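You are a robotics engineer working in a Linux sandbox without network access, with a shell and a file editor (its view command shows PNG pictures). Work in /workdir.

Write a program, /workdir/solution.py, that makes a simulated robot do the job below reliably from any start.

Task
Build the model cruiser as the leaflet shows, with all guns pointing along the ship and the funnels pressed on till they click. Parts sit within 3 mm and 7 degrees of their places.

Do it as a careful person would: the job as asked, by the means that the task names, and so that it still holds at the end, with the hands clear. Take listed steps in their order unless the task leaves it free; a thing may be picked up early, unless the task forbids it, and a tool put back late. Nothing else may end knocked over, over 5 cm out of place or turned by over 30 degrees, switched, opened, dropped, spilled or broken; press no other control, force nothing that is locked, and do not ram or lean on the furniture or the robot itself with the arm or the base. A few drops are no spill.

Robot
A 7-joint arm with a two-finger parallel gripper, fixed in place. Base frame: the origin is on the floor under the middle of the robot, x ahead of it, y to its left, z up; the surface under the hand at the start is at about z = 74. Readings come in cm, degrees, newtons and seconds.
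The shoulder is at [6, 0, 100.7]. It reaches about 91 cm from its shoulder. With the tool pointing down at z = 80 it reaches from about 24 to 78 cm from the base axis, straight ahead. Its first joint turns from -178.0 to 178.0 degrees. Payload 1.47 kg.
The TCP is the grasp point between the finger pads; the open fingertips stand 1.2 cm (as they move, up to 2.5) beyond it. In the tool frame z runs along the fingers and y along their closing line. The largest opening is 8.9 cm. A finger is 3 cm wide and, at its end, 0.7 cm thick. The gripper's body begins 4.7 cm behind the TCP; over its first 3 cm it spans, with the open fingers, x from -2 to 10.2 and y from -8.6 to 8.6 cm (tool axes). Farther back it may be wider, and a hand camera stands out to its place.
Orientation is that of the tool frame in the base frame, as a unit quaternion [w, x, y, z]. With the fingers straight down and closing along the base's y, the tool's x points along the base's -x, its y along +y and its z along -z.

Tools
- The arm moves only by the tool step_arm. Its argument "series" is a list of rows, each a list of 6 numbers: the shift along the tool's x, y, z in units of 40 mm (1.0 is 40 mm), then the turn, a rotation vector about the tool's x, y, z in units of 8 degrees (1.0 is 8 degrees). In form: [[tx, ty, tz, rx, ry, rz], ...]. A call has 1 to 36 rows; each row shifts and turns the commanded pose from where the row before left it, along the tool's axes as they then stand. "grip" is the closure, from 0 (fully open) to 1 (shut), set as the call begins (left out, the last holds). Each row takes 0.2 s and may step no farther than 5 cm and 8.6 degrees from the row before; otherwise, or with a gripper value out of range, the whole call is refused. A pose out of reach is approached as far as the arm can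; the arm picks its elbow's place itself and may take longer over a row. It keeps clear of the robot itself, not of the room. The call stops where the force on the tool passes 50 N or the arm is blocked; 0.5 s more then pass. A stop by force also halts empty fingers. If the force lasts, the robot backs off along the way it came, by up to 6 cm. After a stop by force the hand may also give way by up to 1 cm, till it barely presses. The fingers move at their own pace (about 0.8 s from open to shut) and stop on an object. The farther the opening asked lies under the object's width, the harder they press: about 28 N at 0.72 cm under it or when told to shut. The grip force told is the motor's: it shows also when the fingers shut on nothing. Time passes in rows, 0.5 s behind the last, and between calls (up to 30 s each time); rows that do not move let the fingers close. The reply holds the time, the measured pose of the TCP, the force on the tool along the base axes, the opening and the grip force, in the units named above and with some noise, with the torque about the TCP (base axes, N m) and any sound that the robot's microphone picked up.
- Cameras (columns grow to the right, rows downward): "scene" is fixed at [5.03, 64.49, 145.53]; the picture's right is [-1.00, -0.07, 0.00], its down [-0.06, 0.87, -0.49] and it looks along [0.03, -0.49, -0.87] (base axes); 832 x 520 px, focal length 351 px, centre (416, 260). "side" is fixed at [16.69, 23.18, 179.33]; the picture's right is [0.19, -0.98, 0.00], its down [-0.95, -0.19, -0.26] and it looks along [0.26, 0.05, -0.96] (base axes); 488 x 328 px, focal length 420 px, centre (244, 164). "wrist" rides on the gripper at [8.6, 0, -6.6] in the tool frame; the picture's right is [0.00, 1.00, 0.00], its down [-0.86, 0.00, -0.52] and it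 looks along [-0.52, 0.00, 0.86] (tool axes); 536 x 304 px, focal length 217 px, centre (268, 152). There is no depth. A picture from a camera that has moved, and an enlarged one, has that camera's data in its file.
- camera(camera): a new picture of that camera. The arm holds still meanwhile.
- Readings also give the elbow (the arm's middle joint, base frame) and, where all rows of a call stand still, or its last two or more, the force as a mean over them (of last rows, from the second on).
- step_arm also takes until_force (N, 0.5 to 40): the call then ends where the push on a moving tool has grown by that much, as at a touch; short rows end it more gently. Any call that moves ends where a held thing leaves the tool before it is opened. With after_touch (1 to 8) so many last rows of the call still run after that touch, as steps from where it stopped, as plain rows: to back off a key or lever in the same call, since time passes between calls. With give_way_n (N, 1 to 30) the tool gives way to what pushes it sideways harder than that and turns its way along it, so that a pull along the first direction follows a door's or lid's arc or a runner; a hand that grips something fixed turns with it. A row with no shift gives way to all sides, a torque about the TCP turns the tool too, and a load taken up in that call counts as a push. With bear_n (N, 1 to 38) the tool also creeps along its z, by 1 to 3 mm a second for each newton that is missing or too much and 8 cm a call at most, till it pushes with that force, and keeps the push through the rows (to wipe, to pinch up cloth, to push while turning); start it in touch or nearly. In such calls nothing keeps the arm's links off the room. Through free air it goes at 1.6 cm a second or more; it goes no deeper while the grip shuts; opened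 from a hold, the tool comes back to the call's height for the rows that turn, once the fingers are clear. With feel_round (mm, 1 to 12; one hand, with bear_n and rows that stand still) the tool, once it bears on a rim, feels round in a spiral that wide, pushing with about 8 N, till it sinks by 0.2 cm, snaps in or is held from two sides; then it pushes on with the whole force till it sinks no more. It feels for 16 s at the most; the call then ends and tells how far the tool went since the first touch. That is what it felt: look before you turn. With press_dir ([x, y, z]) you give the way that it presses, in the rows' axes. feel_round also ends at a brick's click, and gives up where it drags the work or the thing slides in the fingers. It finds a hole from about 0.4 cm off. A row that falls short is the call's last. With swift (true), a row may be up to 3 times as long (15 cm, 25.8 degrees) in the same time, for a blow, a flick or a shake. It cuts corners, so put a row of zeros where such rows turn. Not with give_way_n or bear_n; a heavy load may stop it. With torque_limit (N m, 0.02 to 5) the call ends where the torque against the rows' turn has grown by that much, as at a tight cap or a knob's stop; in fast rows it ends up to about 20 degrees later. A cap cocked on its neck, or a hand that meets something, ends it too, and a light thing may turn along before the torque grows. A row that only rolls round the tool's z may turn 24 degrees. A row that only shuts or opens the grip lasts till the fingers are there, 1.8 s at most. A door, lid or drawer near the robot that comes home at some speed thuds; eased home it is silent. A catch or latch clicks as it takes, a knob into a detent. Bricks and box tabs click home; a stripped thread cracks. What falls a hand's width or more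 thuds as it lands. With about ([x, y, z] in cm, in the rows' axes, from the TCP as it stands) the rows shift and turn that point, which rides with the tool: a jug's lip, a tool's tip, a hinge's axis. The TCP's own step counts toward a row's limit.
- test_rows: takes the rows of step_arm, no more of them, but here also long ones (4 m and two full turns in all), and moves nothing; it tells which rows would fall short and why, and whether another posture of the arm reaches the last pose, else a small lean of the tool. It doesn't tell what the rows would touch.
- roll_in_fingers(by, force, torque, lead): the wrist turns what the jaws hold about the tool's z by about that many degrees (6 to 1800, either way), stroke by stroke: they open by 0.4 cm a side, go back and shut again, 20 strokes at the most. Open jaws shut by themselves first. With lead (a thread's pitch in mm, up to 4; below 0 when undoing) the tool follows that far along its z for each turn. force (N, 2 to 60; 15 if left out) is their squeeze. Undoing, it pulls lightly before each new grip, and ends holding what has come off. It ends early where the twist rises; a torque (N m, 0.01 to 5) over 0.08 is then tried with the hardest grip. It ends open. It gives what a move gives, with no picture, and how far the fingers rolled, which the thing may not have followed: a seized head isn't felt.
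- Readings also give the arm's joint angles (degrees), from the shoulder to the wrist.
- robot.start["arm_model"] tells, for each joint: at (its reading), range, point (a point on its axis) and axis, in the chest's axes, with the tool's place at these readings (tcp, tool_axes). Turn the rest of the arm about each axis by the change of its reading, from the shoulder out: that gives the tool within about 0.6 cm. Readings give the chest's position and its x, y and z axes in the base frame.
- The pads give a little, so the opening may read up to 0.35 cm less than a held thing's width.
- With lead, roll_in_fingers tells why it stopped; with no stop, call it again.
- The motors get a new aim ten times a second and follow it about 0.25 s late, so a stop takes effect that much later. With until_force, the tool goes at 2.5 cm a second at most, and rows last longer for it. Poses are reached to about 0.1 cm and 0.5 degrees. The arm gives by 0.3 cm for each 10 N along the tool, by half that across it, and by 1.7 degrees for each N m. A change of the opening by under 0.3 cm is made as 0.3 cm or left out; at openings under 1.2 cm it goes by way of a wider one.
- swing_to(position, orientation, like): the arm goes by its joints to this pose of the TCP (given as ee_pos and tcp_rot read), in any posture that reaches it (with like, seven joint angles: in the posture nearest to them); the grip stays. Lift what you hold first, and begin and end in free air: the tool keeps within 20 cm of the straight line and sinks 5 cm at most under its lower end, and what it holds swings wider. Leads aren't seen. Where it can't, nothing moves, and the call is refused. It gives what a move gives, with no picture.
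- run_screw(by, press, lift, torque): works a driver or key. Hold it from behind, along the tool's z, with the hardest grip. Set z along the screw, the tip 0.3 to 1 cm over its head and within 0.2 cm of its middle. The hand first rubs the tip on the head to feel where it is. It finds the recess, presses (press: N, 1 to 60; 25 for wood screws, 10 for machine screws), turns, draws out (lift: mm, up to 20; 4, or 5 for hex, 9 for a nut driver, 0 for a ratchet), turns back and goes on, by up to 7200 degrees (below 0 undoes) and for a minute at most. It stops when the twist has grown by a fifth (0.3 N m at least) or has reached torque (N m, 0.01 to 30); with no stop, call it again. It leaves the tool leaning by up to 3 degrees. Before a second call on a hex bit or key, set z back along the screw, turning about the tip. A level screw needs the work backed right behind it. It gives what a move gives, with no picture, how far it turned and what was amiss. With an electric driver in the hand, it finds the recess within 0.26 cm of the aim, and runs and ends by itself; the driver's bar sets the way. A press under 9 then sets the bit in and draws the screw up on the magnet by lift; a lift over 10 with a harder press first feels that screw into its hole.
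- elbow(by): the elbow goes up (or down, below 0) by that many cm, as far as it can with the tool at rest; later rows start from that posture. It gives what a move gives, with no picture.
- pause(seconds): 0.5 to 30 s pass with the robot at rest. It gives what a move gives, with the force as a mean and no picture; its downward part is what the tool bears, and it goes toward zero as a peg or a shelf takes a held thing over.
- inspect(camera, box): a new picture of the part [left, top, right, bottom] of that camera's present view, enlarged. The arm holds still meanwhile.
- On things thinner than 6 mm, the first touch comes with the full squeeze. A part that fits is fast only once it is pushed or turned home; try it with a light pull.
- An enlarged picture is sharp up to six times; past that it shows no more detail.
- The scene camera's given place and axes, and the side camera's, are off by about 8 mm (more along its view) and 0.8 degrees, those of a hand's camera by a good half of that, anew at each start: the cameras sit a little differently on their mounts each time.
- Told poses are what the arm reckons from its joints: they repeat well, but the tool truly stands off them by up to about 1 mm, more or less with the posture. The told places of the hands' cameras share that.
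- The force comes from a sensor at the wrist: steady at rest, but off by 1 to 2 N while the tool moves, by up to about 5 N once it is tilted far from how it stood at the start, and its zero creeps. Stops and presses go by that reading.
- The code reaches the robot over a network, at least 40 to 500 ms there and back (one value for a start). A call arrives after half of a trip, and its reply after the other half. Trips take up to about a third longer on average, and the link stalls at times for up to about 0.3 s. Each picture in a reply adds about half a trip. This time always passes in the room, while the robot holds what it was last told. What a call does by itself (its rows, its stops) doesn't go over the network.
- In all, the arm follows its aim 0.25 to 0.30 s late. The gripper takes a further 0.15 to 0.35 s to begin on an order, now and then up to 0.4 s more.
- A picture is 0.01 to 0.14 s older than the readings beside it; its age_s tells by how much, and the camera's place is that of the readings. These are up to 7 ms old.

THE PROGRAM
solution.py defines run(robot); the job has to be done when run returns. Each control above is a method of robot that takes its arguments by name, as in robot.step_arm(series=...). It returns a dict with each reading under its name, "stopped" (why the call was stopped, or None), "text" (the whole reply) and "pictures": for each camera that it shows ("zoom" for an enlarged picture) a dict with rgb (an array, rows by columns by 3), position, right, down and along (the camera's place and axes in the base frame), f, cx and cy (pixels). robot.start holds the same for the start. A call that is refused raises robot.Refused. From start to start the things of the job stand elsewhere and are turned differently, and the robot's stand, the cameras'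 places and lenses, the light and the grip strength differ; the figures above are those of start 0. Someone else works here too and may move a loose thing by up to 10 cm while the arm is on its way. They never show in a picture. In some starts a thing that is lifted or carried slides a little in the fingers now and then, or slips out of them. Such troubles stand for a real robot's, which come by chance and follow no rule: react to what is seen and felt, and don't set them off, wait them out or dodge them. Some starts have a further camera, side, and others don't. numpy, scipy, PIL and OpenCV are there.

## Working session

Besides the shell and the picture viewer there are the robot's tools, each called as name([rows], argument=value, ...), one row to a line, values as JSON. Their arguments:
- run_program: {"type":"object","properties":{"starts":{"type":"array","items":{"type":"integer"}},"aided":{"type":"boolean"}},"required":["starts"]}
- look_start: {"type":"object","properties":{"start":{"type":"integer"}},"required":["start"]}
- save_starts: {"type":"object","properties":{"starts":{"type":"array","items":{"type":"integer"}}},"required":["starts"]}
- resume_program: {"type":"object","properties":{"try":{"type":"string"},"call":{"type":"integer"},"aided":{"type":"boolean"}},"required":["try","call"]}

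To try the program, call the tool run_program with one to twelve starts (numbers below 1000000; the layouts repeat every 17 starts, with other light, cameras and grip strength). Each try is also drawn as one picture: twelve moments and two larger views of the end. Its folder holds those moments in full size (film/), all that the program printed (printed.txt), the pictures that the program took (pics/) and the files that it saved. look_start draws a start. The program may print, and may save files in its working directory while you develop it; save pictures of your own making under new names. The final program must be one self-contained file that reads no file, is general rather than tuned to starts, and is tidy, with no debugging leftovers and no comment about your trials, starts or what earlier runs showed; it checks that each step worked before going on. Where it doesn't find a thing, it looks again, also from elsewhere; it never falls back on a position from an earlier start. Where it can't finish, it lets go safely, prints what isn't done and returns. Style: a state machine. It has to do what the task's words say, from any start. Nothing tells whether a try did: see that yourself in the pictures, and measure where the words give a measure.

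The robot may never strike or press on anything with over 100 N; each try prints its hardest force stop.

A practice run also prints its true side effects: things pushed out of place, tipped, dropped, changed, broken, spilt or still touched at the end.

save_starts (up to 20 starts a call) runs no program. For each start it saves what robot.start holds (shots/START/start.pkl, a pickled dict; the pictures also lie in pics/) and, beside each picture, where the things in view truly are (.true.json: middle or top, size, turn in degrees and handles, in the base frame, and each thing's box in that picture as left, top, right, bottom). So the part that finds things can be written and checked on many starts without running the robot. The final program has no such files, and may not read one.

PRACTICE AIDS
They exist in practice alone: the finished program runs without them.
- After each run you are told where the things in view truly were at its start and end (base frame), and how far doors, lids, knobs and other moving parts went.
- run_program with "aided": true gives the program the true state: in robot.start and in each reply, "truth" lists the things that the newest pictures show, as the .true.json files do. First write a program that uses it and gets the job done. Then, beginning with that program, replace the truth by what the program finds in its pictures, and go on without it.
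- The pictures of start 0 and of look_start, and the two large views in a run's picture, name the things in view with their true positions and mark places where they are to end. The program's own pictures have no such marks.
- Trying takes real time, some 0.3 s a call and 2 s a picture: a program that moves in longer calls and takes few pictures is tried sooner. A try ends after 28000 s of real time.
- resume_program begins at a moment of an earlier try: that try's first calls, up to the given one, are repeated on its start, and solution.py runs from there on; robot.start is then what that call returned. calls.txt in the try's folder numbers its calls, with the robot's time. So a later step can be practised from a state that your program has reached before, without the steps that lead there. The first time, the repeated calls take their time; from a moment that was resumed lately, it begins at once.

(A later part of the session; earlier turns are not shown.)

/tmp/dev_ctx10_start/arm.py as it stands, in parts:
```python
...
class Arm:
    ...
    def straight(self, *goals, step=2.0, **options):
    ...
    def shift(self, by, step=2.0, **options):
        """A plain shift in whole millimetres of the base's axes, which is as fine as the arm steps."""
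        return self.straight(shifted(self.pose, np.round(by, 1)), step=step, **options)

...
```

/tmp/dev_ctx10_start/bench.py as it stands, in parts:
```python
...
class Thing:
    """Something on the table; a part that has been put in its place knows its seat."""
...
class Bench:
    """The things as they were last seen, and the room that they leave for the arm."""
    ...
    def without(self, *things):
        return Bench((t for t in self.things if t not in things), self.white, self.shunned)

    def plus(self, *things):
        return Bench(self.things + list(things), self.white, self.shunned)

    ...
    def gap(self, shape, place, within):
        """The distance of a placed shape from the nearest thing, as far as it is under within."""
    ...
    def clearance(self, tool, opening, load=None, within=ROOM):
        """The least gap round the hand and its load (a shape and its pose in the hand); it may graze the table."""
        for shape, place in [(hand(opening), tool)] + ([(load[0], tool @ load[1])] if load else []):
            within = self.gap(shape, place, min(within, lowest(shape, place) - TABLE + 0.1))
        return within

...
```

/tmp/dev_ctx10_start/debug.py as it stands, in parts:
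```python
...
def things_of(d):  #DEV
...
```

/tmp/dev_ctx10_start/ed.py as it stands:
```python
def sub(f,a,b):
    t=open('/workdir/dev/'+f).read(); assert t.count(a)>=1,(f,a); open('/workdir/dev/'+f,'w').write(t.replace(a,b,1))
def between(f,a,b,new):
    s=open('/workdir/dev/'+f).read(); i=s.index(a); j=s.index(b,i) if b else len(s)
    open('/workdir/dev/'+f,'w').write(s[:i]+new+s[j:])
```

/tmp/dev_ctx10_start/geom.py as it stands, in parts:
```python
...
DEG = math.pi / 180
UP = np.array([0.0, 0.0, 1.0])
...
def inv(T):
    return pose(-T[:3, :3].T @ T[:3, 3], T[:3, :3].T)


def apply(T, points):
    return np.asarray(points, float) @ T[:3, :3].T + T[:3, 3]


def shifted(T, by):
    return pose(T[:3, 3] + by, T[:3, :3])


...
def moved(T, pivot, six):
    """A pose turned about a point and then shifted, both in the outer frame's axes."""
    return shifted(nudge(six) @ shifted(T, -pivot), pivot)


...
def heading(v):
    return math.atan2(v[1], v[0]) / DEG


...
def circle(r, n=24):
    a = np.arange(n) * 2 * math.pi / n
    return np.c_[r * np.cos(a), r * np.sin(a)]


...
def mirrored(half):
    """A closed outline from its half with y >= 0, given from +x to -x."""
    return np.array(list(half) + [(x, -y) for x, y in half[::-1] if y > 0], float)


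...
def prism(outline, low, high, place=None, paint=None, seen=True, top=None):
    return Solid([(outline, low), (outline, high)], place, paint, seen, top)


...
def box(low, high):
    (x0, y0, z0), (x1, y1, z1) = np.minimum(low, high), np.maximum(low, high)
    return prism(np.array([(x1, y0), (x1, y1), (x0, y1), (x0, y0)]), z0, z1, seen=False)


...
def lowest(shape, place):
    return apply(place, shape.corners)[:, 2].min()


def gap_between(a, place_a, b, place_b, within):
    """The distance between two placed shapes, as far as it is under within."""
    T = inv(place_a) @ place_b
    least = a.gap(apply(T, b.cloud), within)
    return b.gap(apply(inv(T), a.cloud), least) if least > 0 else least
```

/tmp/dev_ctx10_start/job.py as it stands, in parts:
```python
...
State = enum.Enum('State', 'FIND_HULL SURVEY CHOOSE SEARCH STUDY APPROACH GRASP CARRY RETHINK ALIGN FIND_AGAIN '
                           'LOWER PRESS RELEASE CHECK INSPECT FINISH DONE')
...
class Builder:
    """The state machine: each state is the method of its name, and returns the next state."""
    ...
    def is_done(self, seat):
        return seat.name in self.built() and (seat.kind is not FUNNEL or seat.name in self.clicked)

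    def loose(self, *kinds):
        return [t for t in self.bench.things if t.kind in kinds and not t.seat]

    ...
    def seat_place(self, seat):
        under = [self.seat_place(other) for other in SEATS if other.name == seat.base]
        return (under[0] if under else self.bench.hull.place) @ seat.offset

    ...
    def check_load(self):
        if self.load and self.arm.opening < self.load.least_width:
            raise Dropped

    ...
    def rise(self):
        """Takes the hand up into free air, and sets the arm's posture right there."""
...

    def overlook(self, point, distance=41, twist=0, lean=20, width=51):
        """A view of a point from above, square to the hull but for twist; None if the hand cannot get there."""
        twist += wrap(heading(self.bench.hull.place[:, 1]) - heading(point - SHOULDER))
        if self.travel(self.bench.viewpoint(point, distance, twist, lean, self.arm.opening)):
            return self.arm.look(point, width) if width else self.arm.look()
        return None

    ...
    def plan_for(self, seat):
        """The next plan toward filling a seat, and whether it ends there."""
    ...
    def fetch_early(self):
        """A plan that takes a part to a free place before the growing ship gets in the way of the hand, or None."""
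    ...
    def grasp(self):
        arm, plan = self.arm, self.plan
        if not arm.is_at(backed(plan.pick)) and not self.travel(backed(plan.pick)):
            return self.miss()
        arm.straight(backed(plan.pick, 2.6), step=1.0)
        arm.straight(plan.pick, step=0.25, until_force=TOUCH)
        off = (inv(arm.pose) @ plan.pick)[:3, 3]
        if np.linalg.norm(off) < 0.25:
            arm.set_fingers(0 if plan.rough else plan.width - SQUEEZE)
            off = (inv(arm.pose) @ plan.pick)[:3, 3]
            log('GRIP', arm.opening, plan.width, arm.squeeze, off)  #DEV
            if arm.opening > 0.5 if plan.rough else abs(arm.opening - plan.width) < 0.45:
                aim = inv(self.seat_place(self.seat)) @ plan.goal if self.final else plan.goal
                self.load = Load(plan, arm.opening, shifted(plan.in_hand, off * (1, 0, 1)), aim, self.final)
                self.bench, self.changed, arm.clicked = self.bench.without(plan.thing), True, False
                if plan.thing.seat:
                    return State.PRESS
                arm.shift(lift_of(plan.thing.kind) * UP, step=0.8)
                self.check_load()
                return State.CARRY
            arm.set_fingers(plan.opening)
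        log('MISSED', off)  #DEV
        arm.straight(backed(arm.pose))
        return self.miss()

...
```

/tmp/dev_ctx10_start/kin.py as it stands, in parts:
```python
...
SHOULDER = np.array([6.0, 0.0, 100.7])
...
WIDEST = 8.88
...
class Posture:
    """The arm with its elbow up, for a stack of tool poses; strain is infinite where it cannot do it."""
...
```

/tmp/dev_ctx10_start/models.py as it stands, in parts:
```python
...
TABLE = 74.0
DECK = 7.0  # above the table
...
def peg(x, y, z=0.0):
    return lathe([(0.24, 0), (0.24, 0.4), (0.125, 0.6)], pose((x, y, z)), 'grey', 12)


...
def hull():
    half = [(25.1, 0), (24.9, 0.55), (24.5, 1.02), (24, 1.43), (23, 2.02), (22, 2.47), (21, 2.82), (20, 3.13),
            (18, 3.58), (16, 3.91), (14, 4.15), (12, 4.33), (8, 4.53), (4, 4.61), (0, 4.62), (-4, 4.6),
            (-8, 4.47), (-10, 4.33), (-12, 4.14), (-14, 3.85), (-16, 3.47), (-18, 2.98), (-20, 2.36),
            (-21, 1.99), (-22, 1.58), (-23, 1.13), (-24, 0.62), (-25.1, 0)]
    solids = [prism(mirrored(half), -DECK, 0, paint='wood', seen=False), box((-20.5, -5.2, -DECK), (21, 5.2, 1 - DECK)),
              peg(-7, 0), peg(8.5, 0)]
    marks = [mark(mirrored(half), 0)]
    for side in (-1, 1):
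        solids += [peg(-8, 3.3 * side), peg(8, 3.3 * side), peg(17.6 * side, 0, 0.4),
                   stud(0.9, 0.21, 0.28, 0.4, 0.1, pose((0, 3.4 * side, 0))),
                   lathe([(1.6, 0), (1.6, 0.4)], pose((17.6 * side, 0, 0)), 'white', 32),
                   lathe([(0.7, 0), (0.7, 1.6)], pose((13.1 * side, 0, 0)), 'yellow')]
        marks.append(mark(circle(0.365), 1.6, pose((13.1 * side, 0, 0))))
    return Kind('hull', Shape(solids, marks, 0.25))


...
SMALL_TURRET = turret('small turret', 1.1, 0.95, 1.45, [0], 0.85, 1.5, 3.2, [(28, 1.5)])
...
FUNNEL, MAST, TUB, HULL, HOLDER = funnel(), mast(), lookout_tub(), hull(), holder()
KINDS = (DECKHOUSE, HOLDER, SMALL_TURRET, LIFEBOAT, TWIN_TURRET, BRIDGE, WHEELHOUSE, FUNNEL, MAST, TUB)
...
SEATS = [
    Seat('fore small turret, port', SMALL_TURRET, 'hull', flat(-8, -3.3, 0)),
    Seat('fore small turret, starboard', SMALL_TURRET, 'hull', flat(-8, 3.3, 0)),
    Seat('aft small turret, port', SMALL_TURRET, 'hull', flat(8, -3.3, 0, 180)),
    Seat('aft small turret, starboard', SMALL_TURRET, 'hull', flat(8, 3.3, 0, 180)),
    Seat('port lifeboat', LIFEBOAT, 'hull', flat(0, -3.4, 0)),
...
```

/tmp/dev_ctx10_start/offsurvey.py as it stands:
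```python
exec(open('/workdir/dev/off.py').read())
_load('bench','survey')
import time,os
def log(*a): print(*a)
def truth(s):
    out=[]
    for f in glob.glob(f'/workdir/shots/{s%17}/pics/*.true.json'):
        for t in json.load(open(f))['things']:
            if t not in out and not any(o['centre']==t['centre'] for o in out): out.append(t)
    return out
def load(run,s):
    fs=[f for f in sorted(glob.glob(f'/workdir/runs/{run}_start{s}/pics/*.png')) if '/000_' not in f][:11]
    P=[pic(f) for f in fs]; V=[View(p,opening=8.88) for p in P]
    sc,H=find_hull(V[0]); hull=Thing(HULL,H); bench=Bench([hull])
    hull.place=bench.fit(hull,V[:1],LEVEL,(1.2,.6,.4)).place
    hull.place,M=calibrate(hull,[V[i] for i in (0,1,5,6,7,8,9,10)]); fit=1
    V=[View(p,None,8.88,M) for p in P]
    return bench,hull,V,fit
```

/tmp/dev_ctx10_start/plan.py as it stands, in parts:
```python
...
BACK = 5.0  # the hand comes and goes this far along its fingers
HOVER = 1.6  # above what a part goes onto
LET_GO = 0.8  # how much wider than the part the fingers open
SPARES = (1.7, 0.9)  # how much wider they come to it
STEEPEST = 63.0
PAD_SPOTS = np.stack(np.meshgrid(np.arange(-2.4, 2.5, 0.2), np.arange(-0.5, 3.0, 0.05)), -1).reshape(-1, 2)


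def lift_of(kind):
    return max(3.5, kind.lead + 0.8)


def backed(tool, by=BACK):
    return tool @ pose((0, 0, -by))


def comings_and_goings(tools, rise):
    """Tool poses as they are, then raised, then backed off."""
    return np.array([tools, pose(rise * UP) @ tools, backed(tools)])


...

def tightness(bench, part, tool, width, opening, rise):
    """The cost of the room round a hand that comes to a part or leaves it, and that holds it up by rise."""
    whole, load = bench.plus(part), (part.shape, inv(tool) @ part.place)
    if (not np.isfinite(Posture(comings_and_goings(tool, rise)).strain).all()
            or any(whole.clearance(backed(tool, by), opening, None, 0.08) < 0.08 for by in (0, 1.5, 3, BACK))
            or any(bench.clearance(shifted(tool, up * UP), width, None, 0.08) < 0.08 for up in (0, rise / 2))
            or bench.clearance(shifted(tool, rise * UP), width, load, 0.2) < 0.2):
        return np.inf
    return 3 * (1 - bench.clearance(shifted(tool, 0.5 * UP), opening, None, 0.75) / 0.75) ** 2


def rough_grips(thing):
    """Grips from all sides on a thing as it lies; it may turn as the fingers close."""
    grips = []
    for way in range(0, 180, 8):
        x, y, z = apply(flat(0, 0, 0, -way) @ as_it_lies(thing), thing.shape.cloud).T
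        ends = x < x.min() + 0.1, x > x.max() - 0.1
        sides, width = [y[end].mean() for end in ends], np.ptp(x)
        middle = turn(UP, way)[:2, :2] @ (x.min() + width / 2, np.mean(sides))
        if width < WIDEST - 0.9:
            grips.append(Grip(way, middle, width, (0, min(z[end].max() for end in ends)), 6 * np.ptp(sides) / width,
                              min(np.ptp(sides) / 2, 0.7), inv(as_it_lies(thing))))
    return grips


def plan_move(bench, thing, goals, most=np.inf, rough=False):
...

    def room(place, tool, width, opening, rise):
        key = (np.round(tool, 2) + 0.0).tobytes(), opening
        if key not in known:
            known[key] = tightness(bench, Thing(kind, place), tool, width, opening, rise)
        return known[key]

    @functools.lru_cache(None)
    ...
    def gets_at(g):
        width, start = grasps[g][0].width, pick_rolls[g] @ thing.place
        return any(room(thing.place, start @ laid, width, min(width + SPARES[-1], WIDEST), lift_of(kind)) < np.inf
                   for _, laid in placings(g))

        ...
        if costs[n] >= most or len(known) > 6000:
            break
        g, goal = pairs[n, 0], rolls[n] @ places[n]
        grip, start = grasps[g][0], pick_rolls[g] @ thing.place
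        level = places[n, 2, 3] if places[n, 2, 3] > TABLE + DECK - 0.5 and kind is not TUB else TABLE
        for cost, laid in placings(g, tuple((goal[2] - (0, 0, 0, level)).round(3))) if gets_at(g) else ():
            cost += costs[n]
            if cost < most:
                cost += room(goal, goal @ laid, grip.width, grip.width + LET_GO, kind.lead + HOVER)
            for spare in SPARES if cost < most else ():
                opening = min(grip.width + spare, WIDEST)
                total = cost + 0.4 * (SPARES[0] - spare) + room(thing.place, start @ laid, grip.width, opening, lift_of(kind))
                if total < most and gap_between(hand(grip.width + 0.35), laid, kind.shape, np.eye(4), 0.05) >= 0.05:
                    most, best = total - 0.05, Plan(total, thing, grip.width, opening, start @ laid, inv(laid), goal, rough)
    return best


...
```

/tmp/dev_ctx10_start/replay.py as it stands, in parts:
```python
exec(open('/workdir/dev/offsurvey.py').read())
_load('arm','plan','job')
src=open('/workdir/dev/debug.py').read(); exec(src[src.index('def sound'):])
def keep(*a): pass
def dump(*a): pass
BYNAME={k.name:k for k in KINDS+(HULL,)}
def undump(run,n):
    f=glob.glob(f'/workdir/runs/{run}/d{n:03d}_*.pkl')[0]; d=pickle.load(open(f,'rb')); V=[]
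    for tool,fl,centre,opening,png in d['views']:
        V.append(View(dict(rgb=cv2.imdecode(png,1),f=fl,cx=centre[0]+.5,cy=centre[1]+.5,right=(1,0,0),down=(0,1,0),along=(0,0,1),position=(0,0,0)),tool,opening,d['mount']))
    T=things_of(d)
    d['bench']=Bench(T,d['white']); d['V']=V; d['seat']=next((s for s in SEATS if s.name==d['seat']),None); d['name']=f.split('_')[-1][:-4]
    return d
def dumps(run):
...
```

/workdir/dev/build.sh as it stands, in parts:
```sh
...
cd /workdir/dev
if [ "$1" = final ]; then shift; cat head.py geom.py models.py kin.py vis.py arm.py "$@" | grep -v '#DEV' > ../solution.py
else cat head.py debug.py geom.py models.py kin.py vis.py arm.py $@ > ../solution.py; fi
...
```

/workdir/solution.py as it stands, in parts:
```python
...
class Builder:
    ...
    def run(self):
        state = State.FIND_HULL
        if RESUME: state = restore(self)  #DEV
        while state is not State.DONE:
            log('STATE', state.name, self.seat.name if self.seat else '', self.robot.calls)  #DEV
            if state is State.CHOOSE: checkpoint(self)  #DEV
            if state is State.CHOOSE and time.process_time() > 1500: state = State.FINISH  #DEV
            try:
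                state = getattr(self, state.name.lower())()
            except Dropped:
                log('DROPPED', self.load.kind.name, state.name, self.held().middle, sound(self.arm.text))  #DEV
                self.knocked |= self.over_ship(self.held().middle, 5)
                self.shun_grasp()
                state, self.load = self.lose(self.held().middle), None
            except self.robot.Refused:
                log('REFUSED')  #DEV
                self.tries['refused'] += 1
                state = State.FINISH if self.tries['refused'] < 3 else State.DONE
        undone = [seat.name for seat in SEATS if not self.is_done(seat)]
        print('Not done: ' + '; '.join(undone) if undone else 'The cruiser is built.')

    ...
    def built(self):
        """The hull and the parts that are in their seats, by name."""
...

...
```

View /workdir/v/m.png

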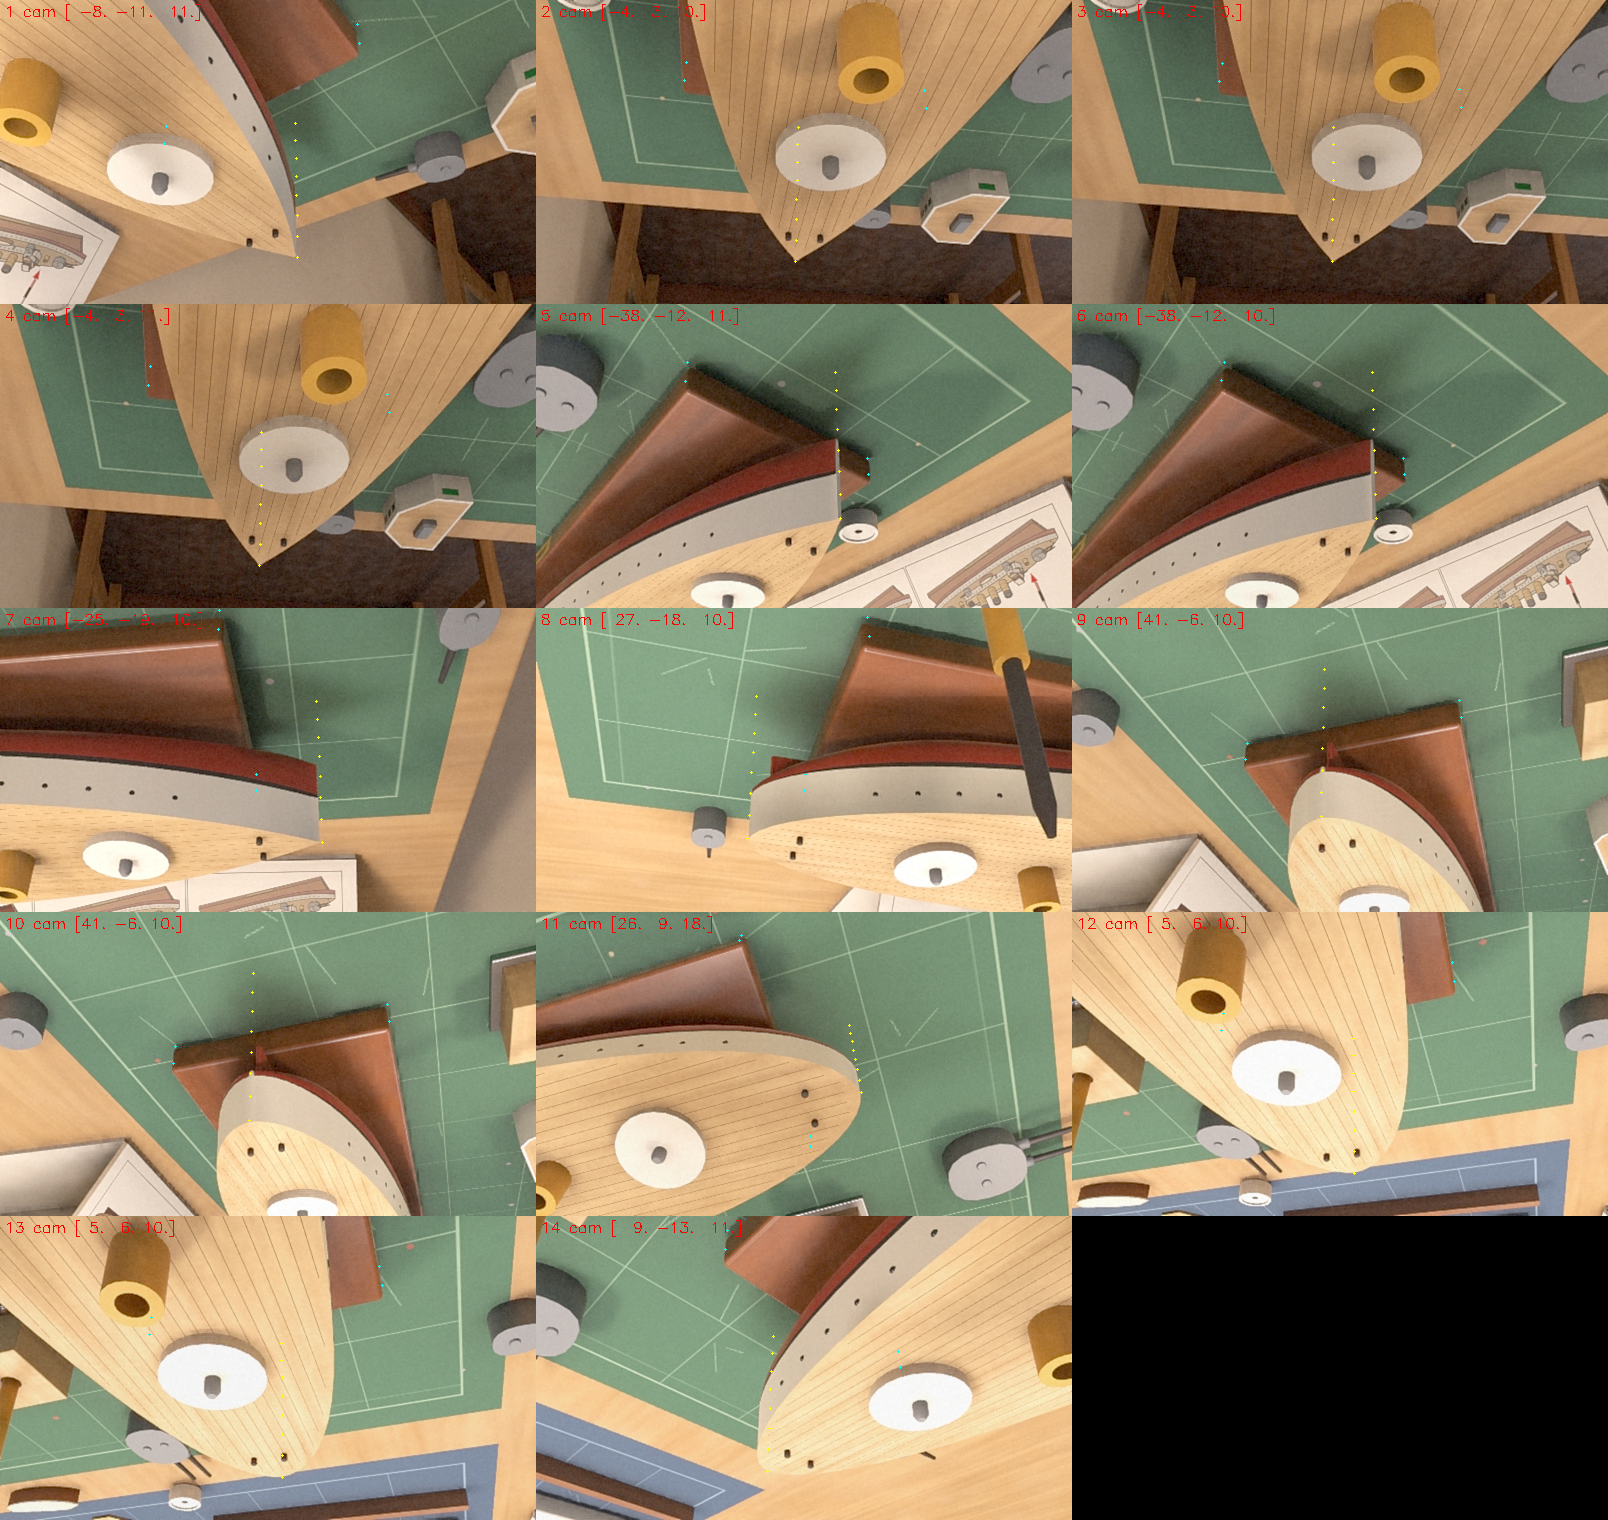

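```bash
cd /workdir
timeout 500 python3 /tmp/mv.py; sed -n 1,230p dev/survey.py
```

```text
025_start1 c 323 funnel [ 10.4 -26.7] -> [ 17.4 -21.9] by 8.5 turn 68 gap (np.float64(1.8), 'funnel')
025_start27 c 140 small turret [36.9  8.3] -> [33.  1.] by 8.3 turn 4 gap (np.float64(3.8), 'mast holder')
025_start29 c 48 small turret [-26.   -8.2] -> [-29.  -16.2] by 8.5 turn -1 gap (np.float64(1.1), 'bridge')
025_start30 c 308 funnel [-12.2 -20.6] -> [-21.2 -14.6] by 10.8 turn -66 gap (np.float64(4.7), 'hull')
027_start50 c 113 small turret [-20.8 -25.2] -> [-29.3 -22.5] by 9.0 turn -10 gap (np.float64(4.5), 'lookout tub')
030_start59 c 89 small turret [18.1 10.1] -> [9.2 9.9] by 8.8 turn 11 gap (np.float64(1.8), 'obstacle')
030_start60 c 336 funnel [-11.7 -26.1] -> [-10.4 -21.1] by 5.1 turn 25 gap (8, 'bridge')
032_start68 c 264 bridge [-29.5  -9.5] -> [-23.5  -9.5] by 6.1 turn -1 gap (np.float64(1.7), 'funnel')
032_start69 c 273 deckhouse [  5.6 -20.1] -> [  5.7 -10.7] by 9.3 turn -155 gap (np.float64(1.4), 'hull')
032_start69 c 530 deckhouse [  5.6 -20.1] -> [ 4.2 -6.9] by 13.3 turn -17 gap (np.float64(-0.3), 'hull')
032_start69 c 872 mast [-12.4   3. ] -> [-14.6 -10.6] by 15.4 turn 30 gap (np.float64(0.4), 'funnel')
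032_start72 c 48 small turret [-28.8 -26.4] -> [-28.4 -31.5] by 5.1 turn 24 gap (np.float64(5.1), 'wheelhouse')
032_start73 c 46 funnel [-7.6  8.8] -> [-1.1 10.8] by 6.8 turn 82 gap (np.float64(2.4), 'hull')
033_start76 c 273 bridge [-23.2 -14.5] -> [-26.3 -10.3] by 5.3 turn -2 gap (np.float64(3.7), 'hull')
033_start79 c 402 funnel [ 20.1 -16.7] -> [ 16.1 -10.6] by 7.3 turn 50 gap (np.float64(1.8), 'hull')
033_start85 c 50 small turret [-30.3  -3.8] -> [-25.7   0.5] by 6.3 turn -1 gap (np.float64(-0.1), 'hull')
# ---------------------------------------------------------------- finding things

WORK_AREA = np.array([(-42.0, -38.0), (46.0, 20.0)])  # about the hull, in its axes
TOPS = {HULL: 0.0, DECKHOUSE: 2.19, HOLDER: 2.5}  # the heights of the tops that a falling part may land on
CLEARLY = 0.42  # the least score of a fit that counts as the thing being there

ON_TABLE = play(0.3, 0.06, 0.3, 5.0)
IN_HOLDER = play(0.2, 0.05, 2.0, 0.1)
ANYHOW = play(0.4, 0.3, 8.0, 8.0)
LEVEL = play(1.0, 0.01, 0.01, 2.0)
FINE = (0.5, 0.3, 0.18, 0.1, 0.06)  # the reaches of a fit in a near view


def is_there(fit):
    return max(fit.score, 0.75 * fit.match) > CLEARLY


def evidence(fit):
    """How much speaks for a fit: of two that agree with the pictures, the one that explains more of them."""
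    return (fit.score - 0.3) * math.sqrt(fit.length)


def on_table(hull):
    return flat(*hull.place[:2, 3], TABLE, heading(hull.place[:, 0]))


def find_hull(view):
    """(score, pose) of what looks most like the hull, anywhere before the robot."""
    finder = Finder(view, np.eye(4), (-30, -105), (120, 105), 2.0)
    return max(finder.best(HULL.shape, pose((0, 0, TABLE + DECK)), range(0, 360, 3), 1), default=(0.0, None),
               key=lambda found: found[0])


def calibrate(hull, views):
    """The hull's pose and the camera's true seat on the hand, from views of the hull from all round; or None."""
    def misfit(values, scatter):
        place, mount = hull.place @ flat(*values[:4]), nudge(values[4:])
        errors = [(Sighting(view, hull.shape, inv(view.told @ mount) @ place).pixels(index) - pixels).ravel()
                  / math.sqrt(len(index)) for view, index, pixels in singly]
        return np.concatenate(errors + [scatter * values / (1, 1, 0.1, 1, 0.4, 0.4, 0.5, 0.4, 0.4, 0.4)])

    singly = []
    for view in views:
        finder = Finder(view, on_table(hull), (-32, -10), (32, 10), 4.0)
        hits = finder.best(HULL.shape, pose((0, 0, DECK)), (-1.5, 0, 1.5), 1, 3.0)
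        fit = Bench().fit(Thing(HULL, hits[0][1] if hits else hull.place), [view], play(0.5, 0.7, 0.7, 1), FINE)
        if fit.match > 0.6:
            singly.append((view, *view.sighting(hull.shape, fit.place).samples()[:2]))
    solution = optimize.least_squares(misfit, np.zeros(10), args=[0.25])
    solution = optimize.least_squares(misfit, solution.x, args=[math.sqrt(2 * solution.cost / max(len(singly), 1))])
    log('calibrate', len(singly), solution.cost, solution.x)  #DEV
    if len(singly) < len(views) - 2 or solution.cost > 5 * len(singly):
        return None
    return hull.place @ flat(*solution.x[:4]), nudge(solution.x[4:])


def straight_rim(mask, places):
    """The ends of the longest straight piece among the first marked cells of a mask's columns."""
    mask = ndimage.binary_opening(mask, np.ones((2, 4)))
    columns = np.flatnonzero(mask.sum(0) > 3)
    points = places[mask.argmax(0)[columns], columns]
    best = points[:0]
    for a, b in itertools.combinations(points[::3], 2):
        if np.linalg.norm(b - a) > 6:
            close = points[np.abs((points - a) @ (unit(b - a)[::-1] * (1, -1))) < 0.5]
            best = close if len(close) > len(best) else best
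    if len(best) < 20:
        return None
    middle = best.mean(0)
    along = np.linalg.svd(best - middle)[2][0]
    return middle + np.outer((best[[0, -1]] - middle) @ along, along)


def find_surroundings(view, hull):
    """Obstacles for the leaflet behind the hull and the other kit beside it, and the green mat's free places."""
    def colour_on_hull(points):
        return np.median(view.colours(view.pixels(apply(inv(view.camera) @ hull.place, points))), axis=0) + 1

    frame, obstacles = on_table(hull), []
    places = np.stack(np.meshgrid(np.arange(-50, 70, 0.5), np.arange(-42, 40, 0.5), 0.0), -1)[:, :, 0]
    pixels = view.pixels(apply(inv(view.camera) @ frame, places))
    shown = cv2.remap(view.unhidden([hull]), pixels.astype(np.float32), None, cv2.INTER_NEAREST) > 0
    red, green, blue = np.moveaxis(view.colours(pixels) + 1, -1, 0)
    x, y, places = places[..., 0], places[..., 1], places[..., :2]
    white = colour_on_hull(np.concatenate([np.c_[circle(1.0) + (at, 0), np.full(24, 0.4)] for at in (-17.6, 17.6)]))
    wood = colour_on_hull(np.c_[circle(2.5) * (2, 1), np.zeros(24)])

    paper = (blue / red > (white[2] / white[0] + wood[2] / wood[0]) / 2) & (green > 0.55 * wood[1]) & (red > 0.8 * green)
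    ends = straight_rim(shown & paper & (y > 7) & (np.abs(x) < 40), places)
    if ends is not None:
        half = np.linalg.norm(ends[1] - ends[0]) / 2 + 1.5
        layers = [(rectangle(half, 12 - front / 2) + (0, 12 + front / 2), z) for front, z in ((-0.6, 0), (15, 26.5))]
        obstacles.append(obstacle(frame @ flat(*ends.mean(0), 0, heading(ends[1] - ends[0])), Solid(layers, seen=False)))

    before = shown & (np.abs(x) < 22) & (np.abs(y + 15) < 8)
    blueness = blue / green / np.median((blue / green)[before])
    other_mat = shown & (blueness > 1.45) & (red < green) & (x > 20)
    ends = straight_rim(other_mat.T, places.transpose(1, 0, 2))
    if ends is not None:
        edge = frame @ flat(*ends[1], 0, heading(ends[1] - ends[0]) - 90)
        obstacles.append(obstacle(edge, box((4, -38, 0), (12, 0, 2.8)), box((11, -42, 0), (35, 4, 14)),
                                  box((7, 4, 0), (35, 30, 28))))
    mat = ndimage.binary_closing(shown & (green > 1.1 * red) & (blueness < 1.25), iterations=6)
    return obstacles, apply(frame, np.c_[places.reshape(-1, 2), 0 * x.ravel()][
        (ndimage.binary_erosion(mat, iterations=6) & (x % 2 == 0) & (y % 2 == 0)).ravel()])


@functools.lru_cache(None)
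def rests(kind):
    """The poses in which a thing can lie on a level top with its middle over the origin; first as it is supplied."""
    lying = [turn((-math.sin(side * DEG), math.cos(side * DEG), 0), 90) for side in kind.sides]
    standing = [np.eye(3), turn((1, 0, 0), 180)]
    turns = {HOLDER: standing[:1], MAST: lying, FUNNEL: lying + standing}.get(kind, standing + lying)
    return [as_it_lies(Thing(kind, pose(rotation=rotation))) for rotation in turns]


def as_it_lies(thing):
    """A thing's pose, shifted to stand over the origin."""
    return shifted(thing.place, -np.r_[thing.middle[:2], lowest(thing.shape, thing.place)])


def as_supplied(thing):
    """Whether a thing is on the table the way up in which it came: a funnel lying, all else standing."""
    return abs(thing.place[2, 2] - (thing.kind is not FUNNEL)) < 0.02 and lowest(thing.shape, thing.place) < TABLE + 0.7


def is_perched(thing):
    """Whether a loose part has come to lie on another thing."""
    return lowest(thing.shape, thing.place) > TABLE + 1.3


def turns_for(kind, rest):
    """Yaws that are close enough for no edge of the thing to slip between them."""
    radius = np.linalg.norm(apply(rest, kind.shape.corners)[:, :2], axis=1).max()
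    span = 360 / kind.folds if abs(rest[2, 2]) > 0.99 else 360
    return np.linspace(0, span, int(math.ceil(span * radius / 28)), endpoint=False)


def finders_for(bench, views, tumbled):
    """A finder for each view and each level top that it shows: the table, and for tumbled things also the kit's."""
    tops, finders = [(on_table(bench.hull), WORK_AREA, None)], []
    tops += [(t.place @ pose(TOPS[t.kind] * UP), (t.shape.low[:2], t.shape.high[:2]), t)
             for t in bench.things if tumbled and t.kind in TOPS and t.place[2, 2] > 0.99]
    for (frame, area, owner), view in itertools.product(tops, views):
        grid = np.stack(np.meshgrid(*np.linspace(*area, 90).T, 0.0), -1).reshape(-1, 3)
        shown = grid[view.shows(apply(frame, grid)), :2]
        higher = [t for t in bench.without(owner).things if apply(t.place, t.shape.corners)[:, 2].max() > frame[2, 3]
                  and not (owner and t.kind is HULL and owner.middle[2] > TABLE + DECK)]
        if len(shown) > 30:
            finders.append(Finder(view, frame, shown.min(0) - 3, shown.max(0) + 3, 8.0 if tumbled else 6.0, higher))
    return finders


def likely_places(bench, finders, kind, poses, count):
    """The likeliest poses of a kind of thing, each with the place of the camera that saw it so."""
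    hits, chosen, known = [], [], bench.of_kind(kind)
    for finder, rest in itertools.product(finders, poses):
        for score, place in finder.best(kind.shape, rest, turns_for(kind, rest), min(count + 3, 7)):
            thing = Thing(kind, place)
            hits.append((score * (0.3 + bench.likeness(thing, [finder.view])), thing, finder.view.camera[:3, 3]))
    for _, thing, eye in sorted(hits, key=lambda hit: -hit[0]):
        new = (np.abs(thing.middle - t.middle).max() > 0.7 or angle(thing.place[2, :3], t.place[2, :3]) > 20
               for t, _ in chosen)
        if len(chosen) < count and all(new) and not any(np.linalg.norm(t.middle - thing.middle) < 1.0 for t in known):
            chosen.append((thing, eye))
    return chosen


def propped(bench, thing, eye):
    """Poses in which a thing would look much the same from the eye, but lean or lie on what is near it."""
    ray, poses = (eye - thing.middle) / (eye - thing.middle)[2], []
    level = np.linalg.svd((apply(thing.place, thing.shape.corners) - thing.middle) * (1, 1, 0), full_matrices=False)[2]
    for tilt in [0 * UP] + [axis * degrees for axis in level[:2] for degrees in (-40, -20, 20, 40)]:
        place = moved(thing.place, thing.middle, np.r_[0, 0, 0, tilt])
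        sunk = lowest(thing.shape, thing.place) - lowest(thing.shape, place)
        raised = (shifted(place, up * ray) for up in np.arange(sunk, 3.0, 0.3))
        poses += itertools.islice((T for T in raised if bench.bedding(Thing(thing.kind, T)) > -0.15), 1)
    return poses


def best_fit(bench, kind, starts, views, spread, reaches=(0.4, 0.25, 0.15)):
    """The fit with the most evidence from these starts and their half turns; a sunk or floating one scores less."""
    fits = []
    for start, half_turn in itertools.product(starts, (0, 180)):
        thing = Thing(kind, moved(start, Thing(kind, start).middle, (0, 0, 0, 0, 0, half_turn)))
        fit = bench.fit(thing, [view for view in views if view.shows(thing.middle, -40)], spread, reaches, Fit)
        gap = bench.bedding(fit.thing)
        fit.score *= math.exp(-0.5 * ((gap - np.clip(gap, -0.25, 0.7)) / 0.4) ** 2)
        fits.append(fit)
    return max(fits, key=evidence)


def which_way_up(bench, thing, views):
    """The best fit of a thing in the place where it was found, as it seemed to lie or tipped over."""
    tips = [(0, 0, 0, degrees, 0, 0) for degrees in (0, 90, 180, 270)] + [(0, 0, 0, 0, 90, 0), (0, 0, 0, 0, 270, 0)]
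    starts = [thing.place @ moved(np.eye(4), thing.shape.middle, tip) for tip in tips]
    return best_fit(bench, thing.kind, starts, views, ANYHOW, FINE[:4])


def candidates(bench, views, finders, kind, count, tumbled):
    """Fits for the likeliest places of a kind of thing."""
    hits, fits = likely_places(bench, finders, kind, rests(kind)[:None if tumbled else int(kind is not MAST)], count), []
    for thing, _ in hits:
        starts = [thing.place @ flat(0, 0, 0, swing) for swing in ((0, -18, 18) if kind is SMALL_TURRET else (0,))]
        fits.append(best_fit(bench, kind, starts, views, ANYHOW if tumbled else ON_TABLE))
    if tumbled and all(fit.score < 0.72 for fit in fits):
        fits += [best_fit(bench, kind, [thing.place] + propped(bench, thing, eye), views, ANYHOW, (1.0, 0.6, 0.35, 0.2, 0.15))
                 for thing, eye in hits[:6]]
    return fits


def find_things(bench, views, wanted, tumbled=False):
    """Adds to the bench as many of the wanted kinds as show clearly; tumbled ones may lie anyhow and on anything."""
    def accept(fits):
        for fit in sorted(fits, key=evidence, reverse=True):
            log('  cand', fit.thing.kind.name, fit.score, fit.match, evidence(fit), fit.thing.middle, fit.place[2, :3])  #DEV
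            if fit.score > CLEARLY and fit.match > 0.58 * tumbled and fit.thing.kind in wanted \
                    and not bench.overlaps(fit.thing):
                wanted.remove(fit.thing.kind)
                bench.things.append(fit.thing)
                log('   found')  #DEV

    wanted = list(wanted)
    for group in [KINDS[:1], KINDS[1:2]] + [KINDS[2:]] * (1 if tumbled else 2):
        kinds = [kind for kind in group if kind in wanted]
        finders = finders_for(bench, views, tumbled) if kinds else []
        accept([fit for kind in kinds
                for fit in candidates(bench, views, finders, kind, wanted.count(kind) + (9 if tumbled else 3), tumbled)])
        for holder, hole in itertools.product(bench.of_kind(HOLDER), MAST_HOLES) if HOLDER in group and MAST in wanted else ():
            accept([bench.fit(Thing(MAST, holder.place @ hole), views, IN_HOLDER, (0.8, 0.4, 0.2))])
```

```bash
cd /workdir; cat dev/ed.py; python3 - <<'E'
exec(open('dev/ed.py').read())
sub('models.py',"""    solids = [prism(mirrored(half), -DECK, 0, paint='wood', seen=False), box((-20.5, -5.2, -DECK), (21, 5.2, 1 - DECK)),
              peg(-7, 0), peg(8.5, 0)]
""","""    solids = [prism(mirrored(half), -4.0, 0, paint='wood', seen=False), peg(-7, 0), peg(8.5, 0),
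              prism(mirrored([(21, 2.82), (12, 4.33), (-8, 4.47), (-21, 1.99)]), -DECK, -4.0, seen=False),
              box((-21.85, -5.05, -DECK), (21.85, 5.05, 1.1 - DECK))]  # the stand, which bow and stern overhang
""")
E
cat > /tmp/sim.py <<'E'
exec(open('/workdir/dev/replay.py').read())
import sys, time
def log(*a): pass
def layouts():
    out={}
    for run in sorted(glob.glob('/workdir/runs/0[23]*_start*'))[::-1]:
        n=int(run.split('start')[1])%17
        if n in out or run.split('/')[-1][:3] in ('028','031','029','034','026') or run.endswith('start85') or run.endswith('start69'): continue
        fs=sorted(glob.glob(run+'/c0*.pkl'))
        if len(fs)>=19 and 'The cruiser is built' in open(run+'/printed.txt').read(): out[n]=fs
    return out
def builder(f):
    d=pickle.load(open(f,'rb'))
    B=Builder.__new__(Builder); B.bench=Bench(things_of(d),d['white']); B.spots=d['spots']; B.tries=collections.Counter(); B.clicked=set(d['clicked']); B.given_up=set()
    B.seat=next((s for s in SEATS if not B.is_done(s)),None)
    return B
def case(seed,L):
    rng=np.random.default_rng(seed)
    while True:
        n=rng.choice(sorted(L)); f=rng.choice(L[n]); B=builder(f)
        if not B.seat: continue
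        parts=B.loose(B.seat.kind)
        if not parts: continue
        t=parts[rng.integers(len(parts))]
        group=[t] if t.kind is not MAST else B.loose(MAST,HOLDER)
        if t.kind is MAST: t=B.loose(HOLDER)[0]
        for _ in range(30):
            a=rng.uniform(0,360); d=rng.uniform(5,10); yaw=rng.uniform(-90,90) if t.kind is FUNNEL else rng.uniform(-15,15)
            ch=moved(np.eye(4),t.middle,(d*math.cos(a*DEG),d*math.sin(a*DEG),0,0,0,yaw))
            scene=B.bench.without(*group)
            p=apply(inv(B.bench.hull.place)@ch,t.middle)
            if scene.gap(t.shape,ch@t.place,1.0)>=1.0 and -34<p[0] and -33<p[1]<13: break
        else: continue
        for g in group: g.place=ch@g.place
        return n,f,B,t,p
def solve(B,t):
    """plan till all parts of the kind are in their seats"""
    story=[]; kind=B.seat.kind
    for o in B.loose(*KINDS): o.may_wait=o is not t
    for it in range(12):
        seat=B.seat=next((s for s in SEATS if not B.is_done(s)),None)
        if not seat or seat.kind is not kind or t.seat: return True,story
        plan,final=B.fetch_early(),False
        if not plan: plan,final=B.plan_for(seat)
        if not plan: return False,story
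        th=plan.thing; story.append('%s%s%s:%.1f'%('' if th is t else '('+th.kind.name+')','R' if plan.rough else '','F' if final else 'm',plan.cost))
        if final: th.place,th.seat=B.seat_place(seat),seat; B.clicked.add(seat.name)
        else: th.place=shifted(plan.goal,(TABLE-lowest(th.shape,plan.goal))*UP)
    return False,story
if __name__=='__main__':
    L=layouts(); near=float(os.environ.get('NEAR',99))
    seeds=range(int(sys.argv[1]),int(sys.argv[2]),int(sys.argv[3])) if sys.argv[1]!='-s' else map(int,sys.argv[2:])
    for seed in seeds:
        n,f,B,t,p=case(seed,L); t0=time.process_time()
        g=gap_between(t.shape,t.place,HULL.shape,B.bench.hull.place,9); r=np.linalg.norm((t.middle-SHOULDER)[:2])
        if g>near and r<76: print(seed,'skip',flush=True); continue
        yaw=heading((inv(B.bench.hull.place)@t.place)[:,2 if t.kind is FUNNEL else 0]); name=B.seat.name
        ok,story=solve(B,t)
        print(seed,'ok  ' if ok else 'FAIL','L%d'%n,t.kind.name,p[:2].round(1),'yaw %.0f gap %.1f r %.0f'%(yaw,g,r),name,' '.join(story),'%.0fs'%(time.process_time()-t0),flush=True)
E
grep -n "^import\|^from" dev/offsurvey.py dev/off.py; sed -i 's/^import sys, time/import sys, time, os/' /tmp/sim.py
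export OMP_NUM_THREADS=1 OPENBLAS_NUM_THREADS=1
(timeout 560 python3 /tmp/sim.py 0 2000 2 > /tmp/s0.txt 2>&1 &) ; timeout 560 python3 /tmp/sim.py 1 2000 2 > /tmp/s1.txt 2>&1; cat /tmp/s0.txt /tmp/s1.txt | wc -l; grep -hv "ok  " /tmp/s0.txt /tmp/s1.txt
```

```text
def sub(f,a,b):
    t=open('/workdir/dev/'+f).read(); assert t.count(a)>=1,(f,a); open('/workdir/dev/'+f,'w').write(t.replace(a,b,1))
def between(f,a,b,new):
    s=open('/workdir/dev/'+f).read(); i=s.index(a); j=s.index(b,i) if b else len(s)
    open('/workdir/dev/'+f,'w').write(s[:i]+new+s[j:])
dev/offsurvey.py:3:import time,os
dev/off.py:2:import json,glob,sys,pickle
655
151 FAIL L11 wheelhouse [-25.5  12.8] yaw 21 gap 6.1 r 86 wheelhouse  1s
177 FAIL L11 wheelhouse [-25.2   2.6] yaw 27 gap 1.3 r 77 wheelhouse  19s
279 FAIL L9 small turret [-25.2   2. ] yaw -6 gap 1.2 r 72 fore small turret, starboard (small turret)F:0.5 (small turret)F:0.7 (lookout tub)m:1.0 49s
591 FAIL L0 twin turret [28.   0.7] yaw -178 gap 1.2 r 67 fore twin turret (twin turret)F:4.4 78s
```

```bash
cd /workdir; python3 - <<'E'
exec(open('dev/ed.py').read())
between('plan.py',"def tightness(","def rough_grips(",'''def way_out(bench, tool, width, load, rise, sidesteps):
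    """The tool poses by which a load gets up by rise: straight, or else after one of the sidesteps; or None."""
    for step in [0 * UP] + list(sidesteps):
        low = shifted(tool, step + 0.4 * UP * step.any())
        high = shifted(tool, step + rise * UP)
        if (bench.clearance(high, width, load, 0.2) >= 0.2 and np.isfinite(Posture(high).strain[0])
                and all(bench.clearance(T, width, load if step.any() else None, 0.08) >= 0.08
                        for T in [shifted(low, -share * step) for share in (0.7, 0.35, 0) if step.any()] + [(low + high) / 2])):
            return [shifted(low, -step), low, high] if step.any() else [high]
    return None


def tightness(bench, part, tool, width, opening, rise, sidesteps=()):
    """The cost of the room round a hand that comes to a part or leaves it, and that holds it up by rise."""
    whole, load = bench.plus(part), (part.shape, inv(tool) @ part.place)
    if (not np.isfinite(Posture(comings_and_goings(tool, rise)).strain).all()
            or any(whole.clearance(backed(tool, by), opening, None, 0.08) < 0.08 for by in (0, 1.5, 3, BACK))
            or bench.clearance(tool, width, None, 0.08) < 0.08):
        return np.inf
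    way = way_out(bench, tool, width, load, rise, sidesteps)
    if way is None:
        return np.inf
    return 2 * (len(way) - 1) + 3 * (1 - bench.clearance(shifted(tool, 0.5 * UP), opening, None, 0.75) / 0.75) ** 2


''')
sub('plan.py',"""    def room(place, tool, width, opening, rise):
        key = (np.round(tool, 2) + 0.0).tobytes(), opening
        if key not in known:
            known[key] = tightness(bench, Thing(kind, place), tool, width, opening, rise)
        return known[key]
""","""    def room(place, tool, width, opening, at_start):
        key = (np.round(tool, 2) + 0.0).tobytes(), opening, at_start
        if key not in known:
            known[key] = tightness(bench, Thing(kind, place), tool, width, opening,
                                   *((lift_of(kind), SIDESTEPS) if at_start else (kind.lead + HOVER,)))
        return known[key]
""")
sub('plan.py',"min(width + SPARES[-1], WIDEST), lift_of(kind)) < np.inf","min(width + SPARES[-1], WIDEST), True) < np.inf")
sub('plan.py',"grip.width + LET_GO, kind.lead + HOVER)\n            for spare","grip.width + LET_GO, False)\n            for spare")
sub('plan.py',"start @ laid, grip.width, opening, lift_of(kind))","start @ laid, grip.width, opening, True)")
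sub('plan.py',"STEEPEST = 63.0\n","STEEPEST = 63.0\nSIDESTEPS = np.c_[circle(3.5, 8), np.zeros(8)]  # ways to draw a part out from under something\n")
sub('job.py',"""                arm.shift(lift_of(plan.thing.kind) * UP, step=0.8)
""","""                arm.straight(*shifted_way(plan), step=0.8)
""")
E
grep -n "lift_of\|tightness" dev/*.py
```

```text
dev/job.py:586:                    tightness(self.bench, Thing(kind, goal), tool, load.width, load.width + LET_GO, lead + HOVER) == np.inf:
dev/plan.py:15:def lift_of(kind):
dev/plan.py:85:def tightness(bench, part, tool, width, opening, rise, sidesteps=()):
dev/plan.py:124:    pick_costs, pick_rolls = eased(bench, thing.place @ tools, anchors, lift_of(kind), 10.0)
dev/plan.py:139:            known[key] = tightness(bench, Thing(kind, place), tool, width, opening,
dev/plan.py:140:                                   *((lift_of(kind), SIDESTEPS) if at_start else (kind.lead + HOVER,)))
dev/plan.py:181:            cost = costs[n] + tightness(bench, there, there.place @ inv(in_hand), width, width + LET_GO, kind.lead + HOVER)
```

```bash
cd /workdir; python3 - <<'E'
exec(open('dev/ed.py').read())
between('plan.py',"def way_out(","def rough_grips(",'''def way_out(bench, tool, width, load, rise, sidesteps):
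    """The shifts, each from the start, by which a load gets up by rise: straight, or after a sidestep; or None."""
    def clear(by, carried, margin=0.08):
        return bench.clearance(shifted(tool, by), width, carried, margin) >= margin

    if clear(rise / 2 * UP, None) and clear(rise * UP, load, 0.2):
        return [rise * UP]
    for step in sidesteps:
        way = [0.4 * UP, step + 0.4 * UP, step + rise * UP]
        if (clear(way[2], load, 0.5) and np.isfinite(Posture([shifted(tool, by) for by in way]).strain).all()
                and all(clear(share * step + way[0], load) for share in (0.25, 0.5, 0.75, 1))):
            return way
    return None


def tightness(bench, part, tool, width, opening, rise, sidesteps=()):
    """The cost of the room round a hand that comes to a part or leaves it, and that holds it up by rise."""
    whole, load = bench.plus(part), (part.shape, inv(tool) @ part.place)
    if (not np.isfinite(Posture(comings_and_goings(tool, rise)).strain).all()
            or any(whole.clearance(backed(tool, by), opening, None, 0.08) < 0.08 for by in (0, 1.5, 3, BACK))
            or bench.clearance(tool, width, None, 0.08) < 0.08):
        return np.inf
    way = way_out(bench, tool, width, load, rise, sidesteps)
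    if way is None:
        return np.inf
    return 2 * (len(way) - 1) + 3 * (1 - bench.clearance(shifted(tool, 0.5 * UP), opening, None, 0.75) / 0.75) ** 2


''')
sub('plan.py',"""            known[key] = tightness(bench, Thing(kind, place), tool, width, opening,
                                   *((lift_of(kind), SIDESTEPS) if at_start else (kind.lead + HOVER,)))
""","""            rise, sidesteps = (lift_of(kind), SIDESTEPS) if at_start else (kind.lead + HOVER, ())
            known[key] = tightness(bench, Thing(kind, place), tool, width, opening, rise, sidesteps)
""")
sub('job.py',"""                arm.straight(*shifted_way(plan), step=0.8)
                self.check_load()
                return State.CARRY
""","""                self.lift()
                return State.CARRY
""")
sub('job.py',"""    def overlook(self, point,""","""    def lift(self):
        \"\"\"Takes a part that has just been gripped up from where it lies.\"\"\"
        load, start, rise = self.load, self.arm.pose, lift_of(self.load.kind)
        way = way_out(self.bench, self.plan.pick, self.plan.width, (load.kind.shape, self.plan.in_hand), rise, SIDESTEPS)
        log('LIFT', way)  #DEV
        self.arm.straight(*(shifted(start, by) for by in way or [rise * UP]), step=0.8)
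        self.check_load()

    def overlook(self, point,""")
E
export OMP_NUM_THREADS=1 OPENBLAS_NUM_THREADS=1
cat > /tmp/t85.py <<'E'
__name__='x'
exec(open('/tmp/sim.py').read())
B=builder('/workdir/runs/033_start85/c0143.pkl'); t=B.loose(SMALL_TURRET)[0]; t0=time.time()
print(solve(B,t),time.time()-t0)
E
python3 /tmp/t85.py & python3 /tmp/sim.py -s 177 279 591; wait
```

```text
(True, ['m:7.0', 'F:0.6']) 9.597732067108154
177 FAIL L11 wheelhouse [-25.2   2.6] yaw 27 gap 1.3 r 77 wheelhouse  22s
279 ok   L9 small turret [-25.2   2. ] yaw -6 gap 1.2 r 72 fore small turret, starboard (small turret)F:0.5 (small turret)F:0.7 (lookout tub)m:1.0 Rm:10.5 F:0.5 45s
591 ok   L0 twin turret [28.   0.7] yaw -178 gap 1.2 r 67 fore twin turret m:4.7 F:0.7 14s
```

```bash
cd /workdir; cat dev/rs; dev/b; dev/rs 033_start85 143; python3 - <<'E'
s=open('/workdir/solution.py').read()
s=s.replace("time.process_time() > 1500","'aft small turret, starboard' in self.built()")
open('/workdir/solution.py','w').write(s)
E
grep -n "^RESUME" solution.py | cut -c1-80
```

```text
#!/usr/bin/env python3
# rs run call [extra modules]: build solution.py so that it resumes from that checkpoint
import sys,glob,os
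f=glob.glob(f'/workdir/runs/{sys.argv[1]}/c{int(sys.argv[2]):04d}.pkl')[0]
os.system('/workdir/dev/build.sh bench.py survey.py plan.py job.py '+' '.join(sys.argv[3:]))
s=open('/workdir/solution.py').read().replace('RESUME = None','RESUME = %r'%open(f,'rb').read()); open('/workdir/solution.py','w').write(s)
2354 ../solution.py
2354 ../solution.py
34:RESUME = b'\x80\x04\x95\xef=\x00\x00\x00\x00\x00\x00}\x94(\x8c\x06things\x94]
```

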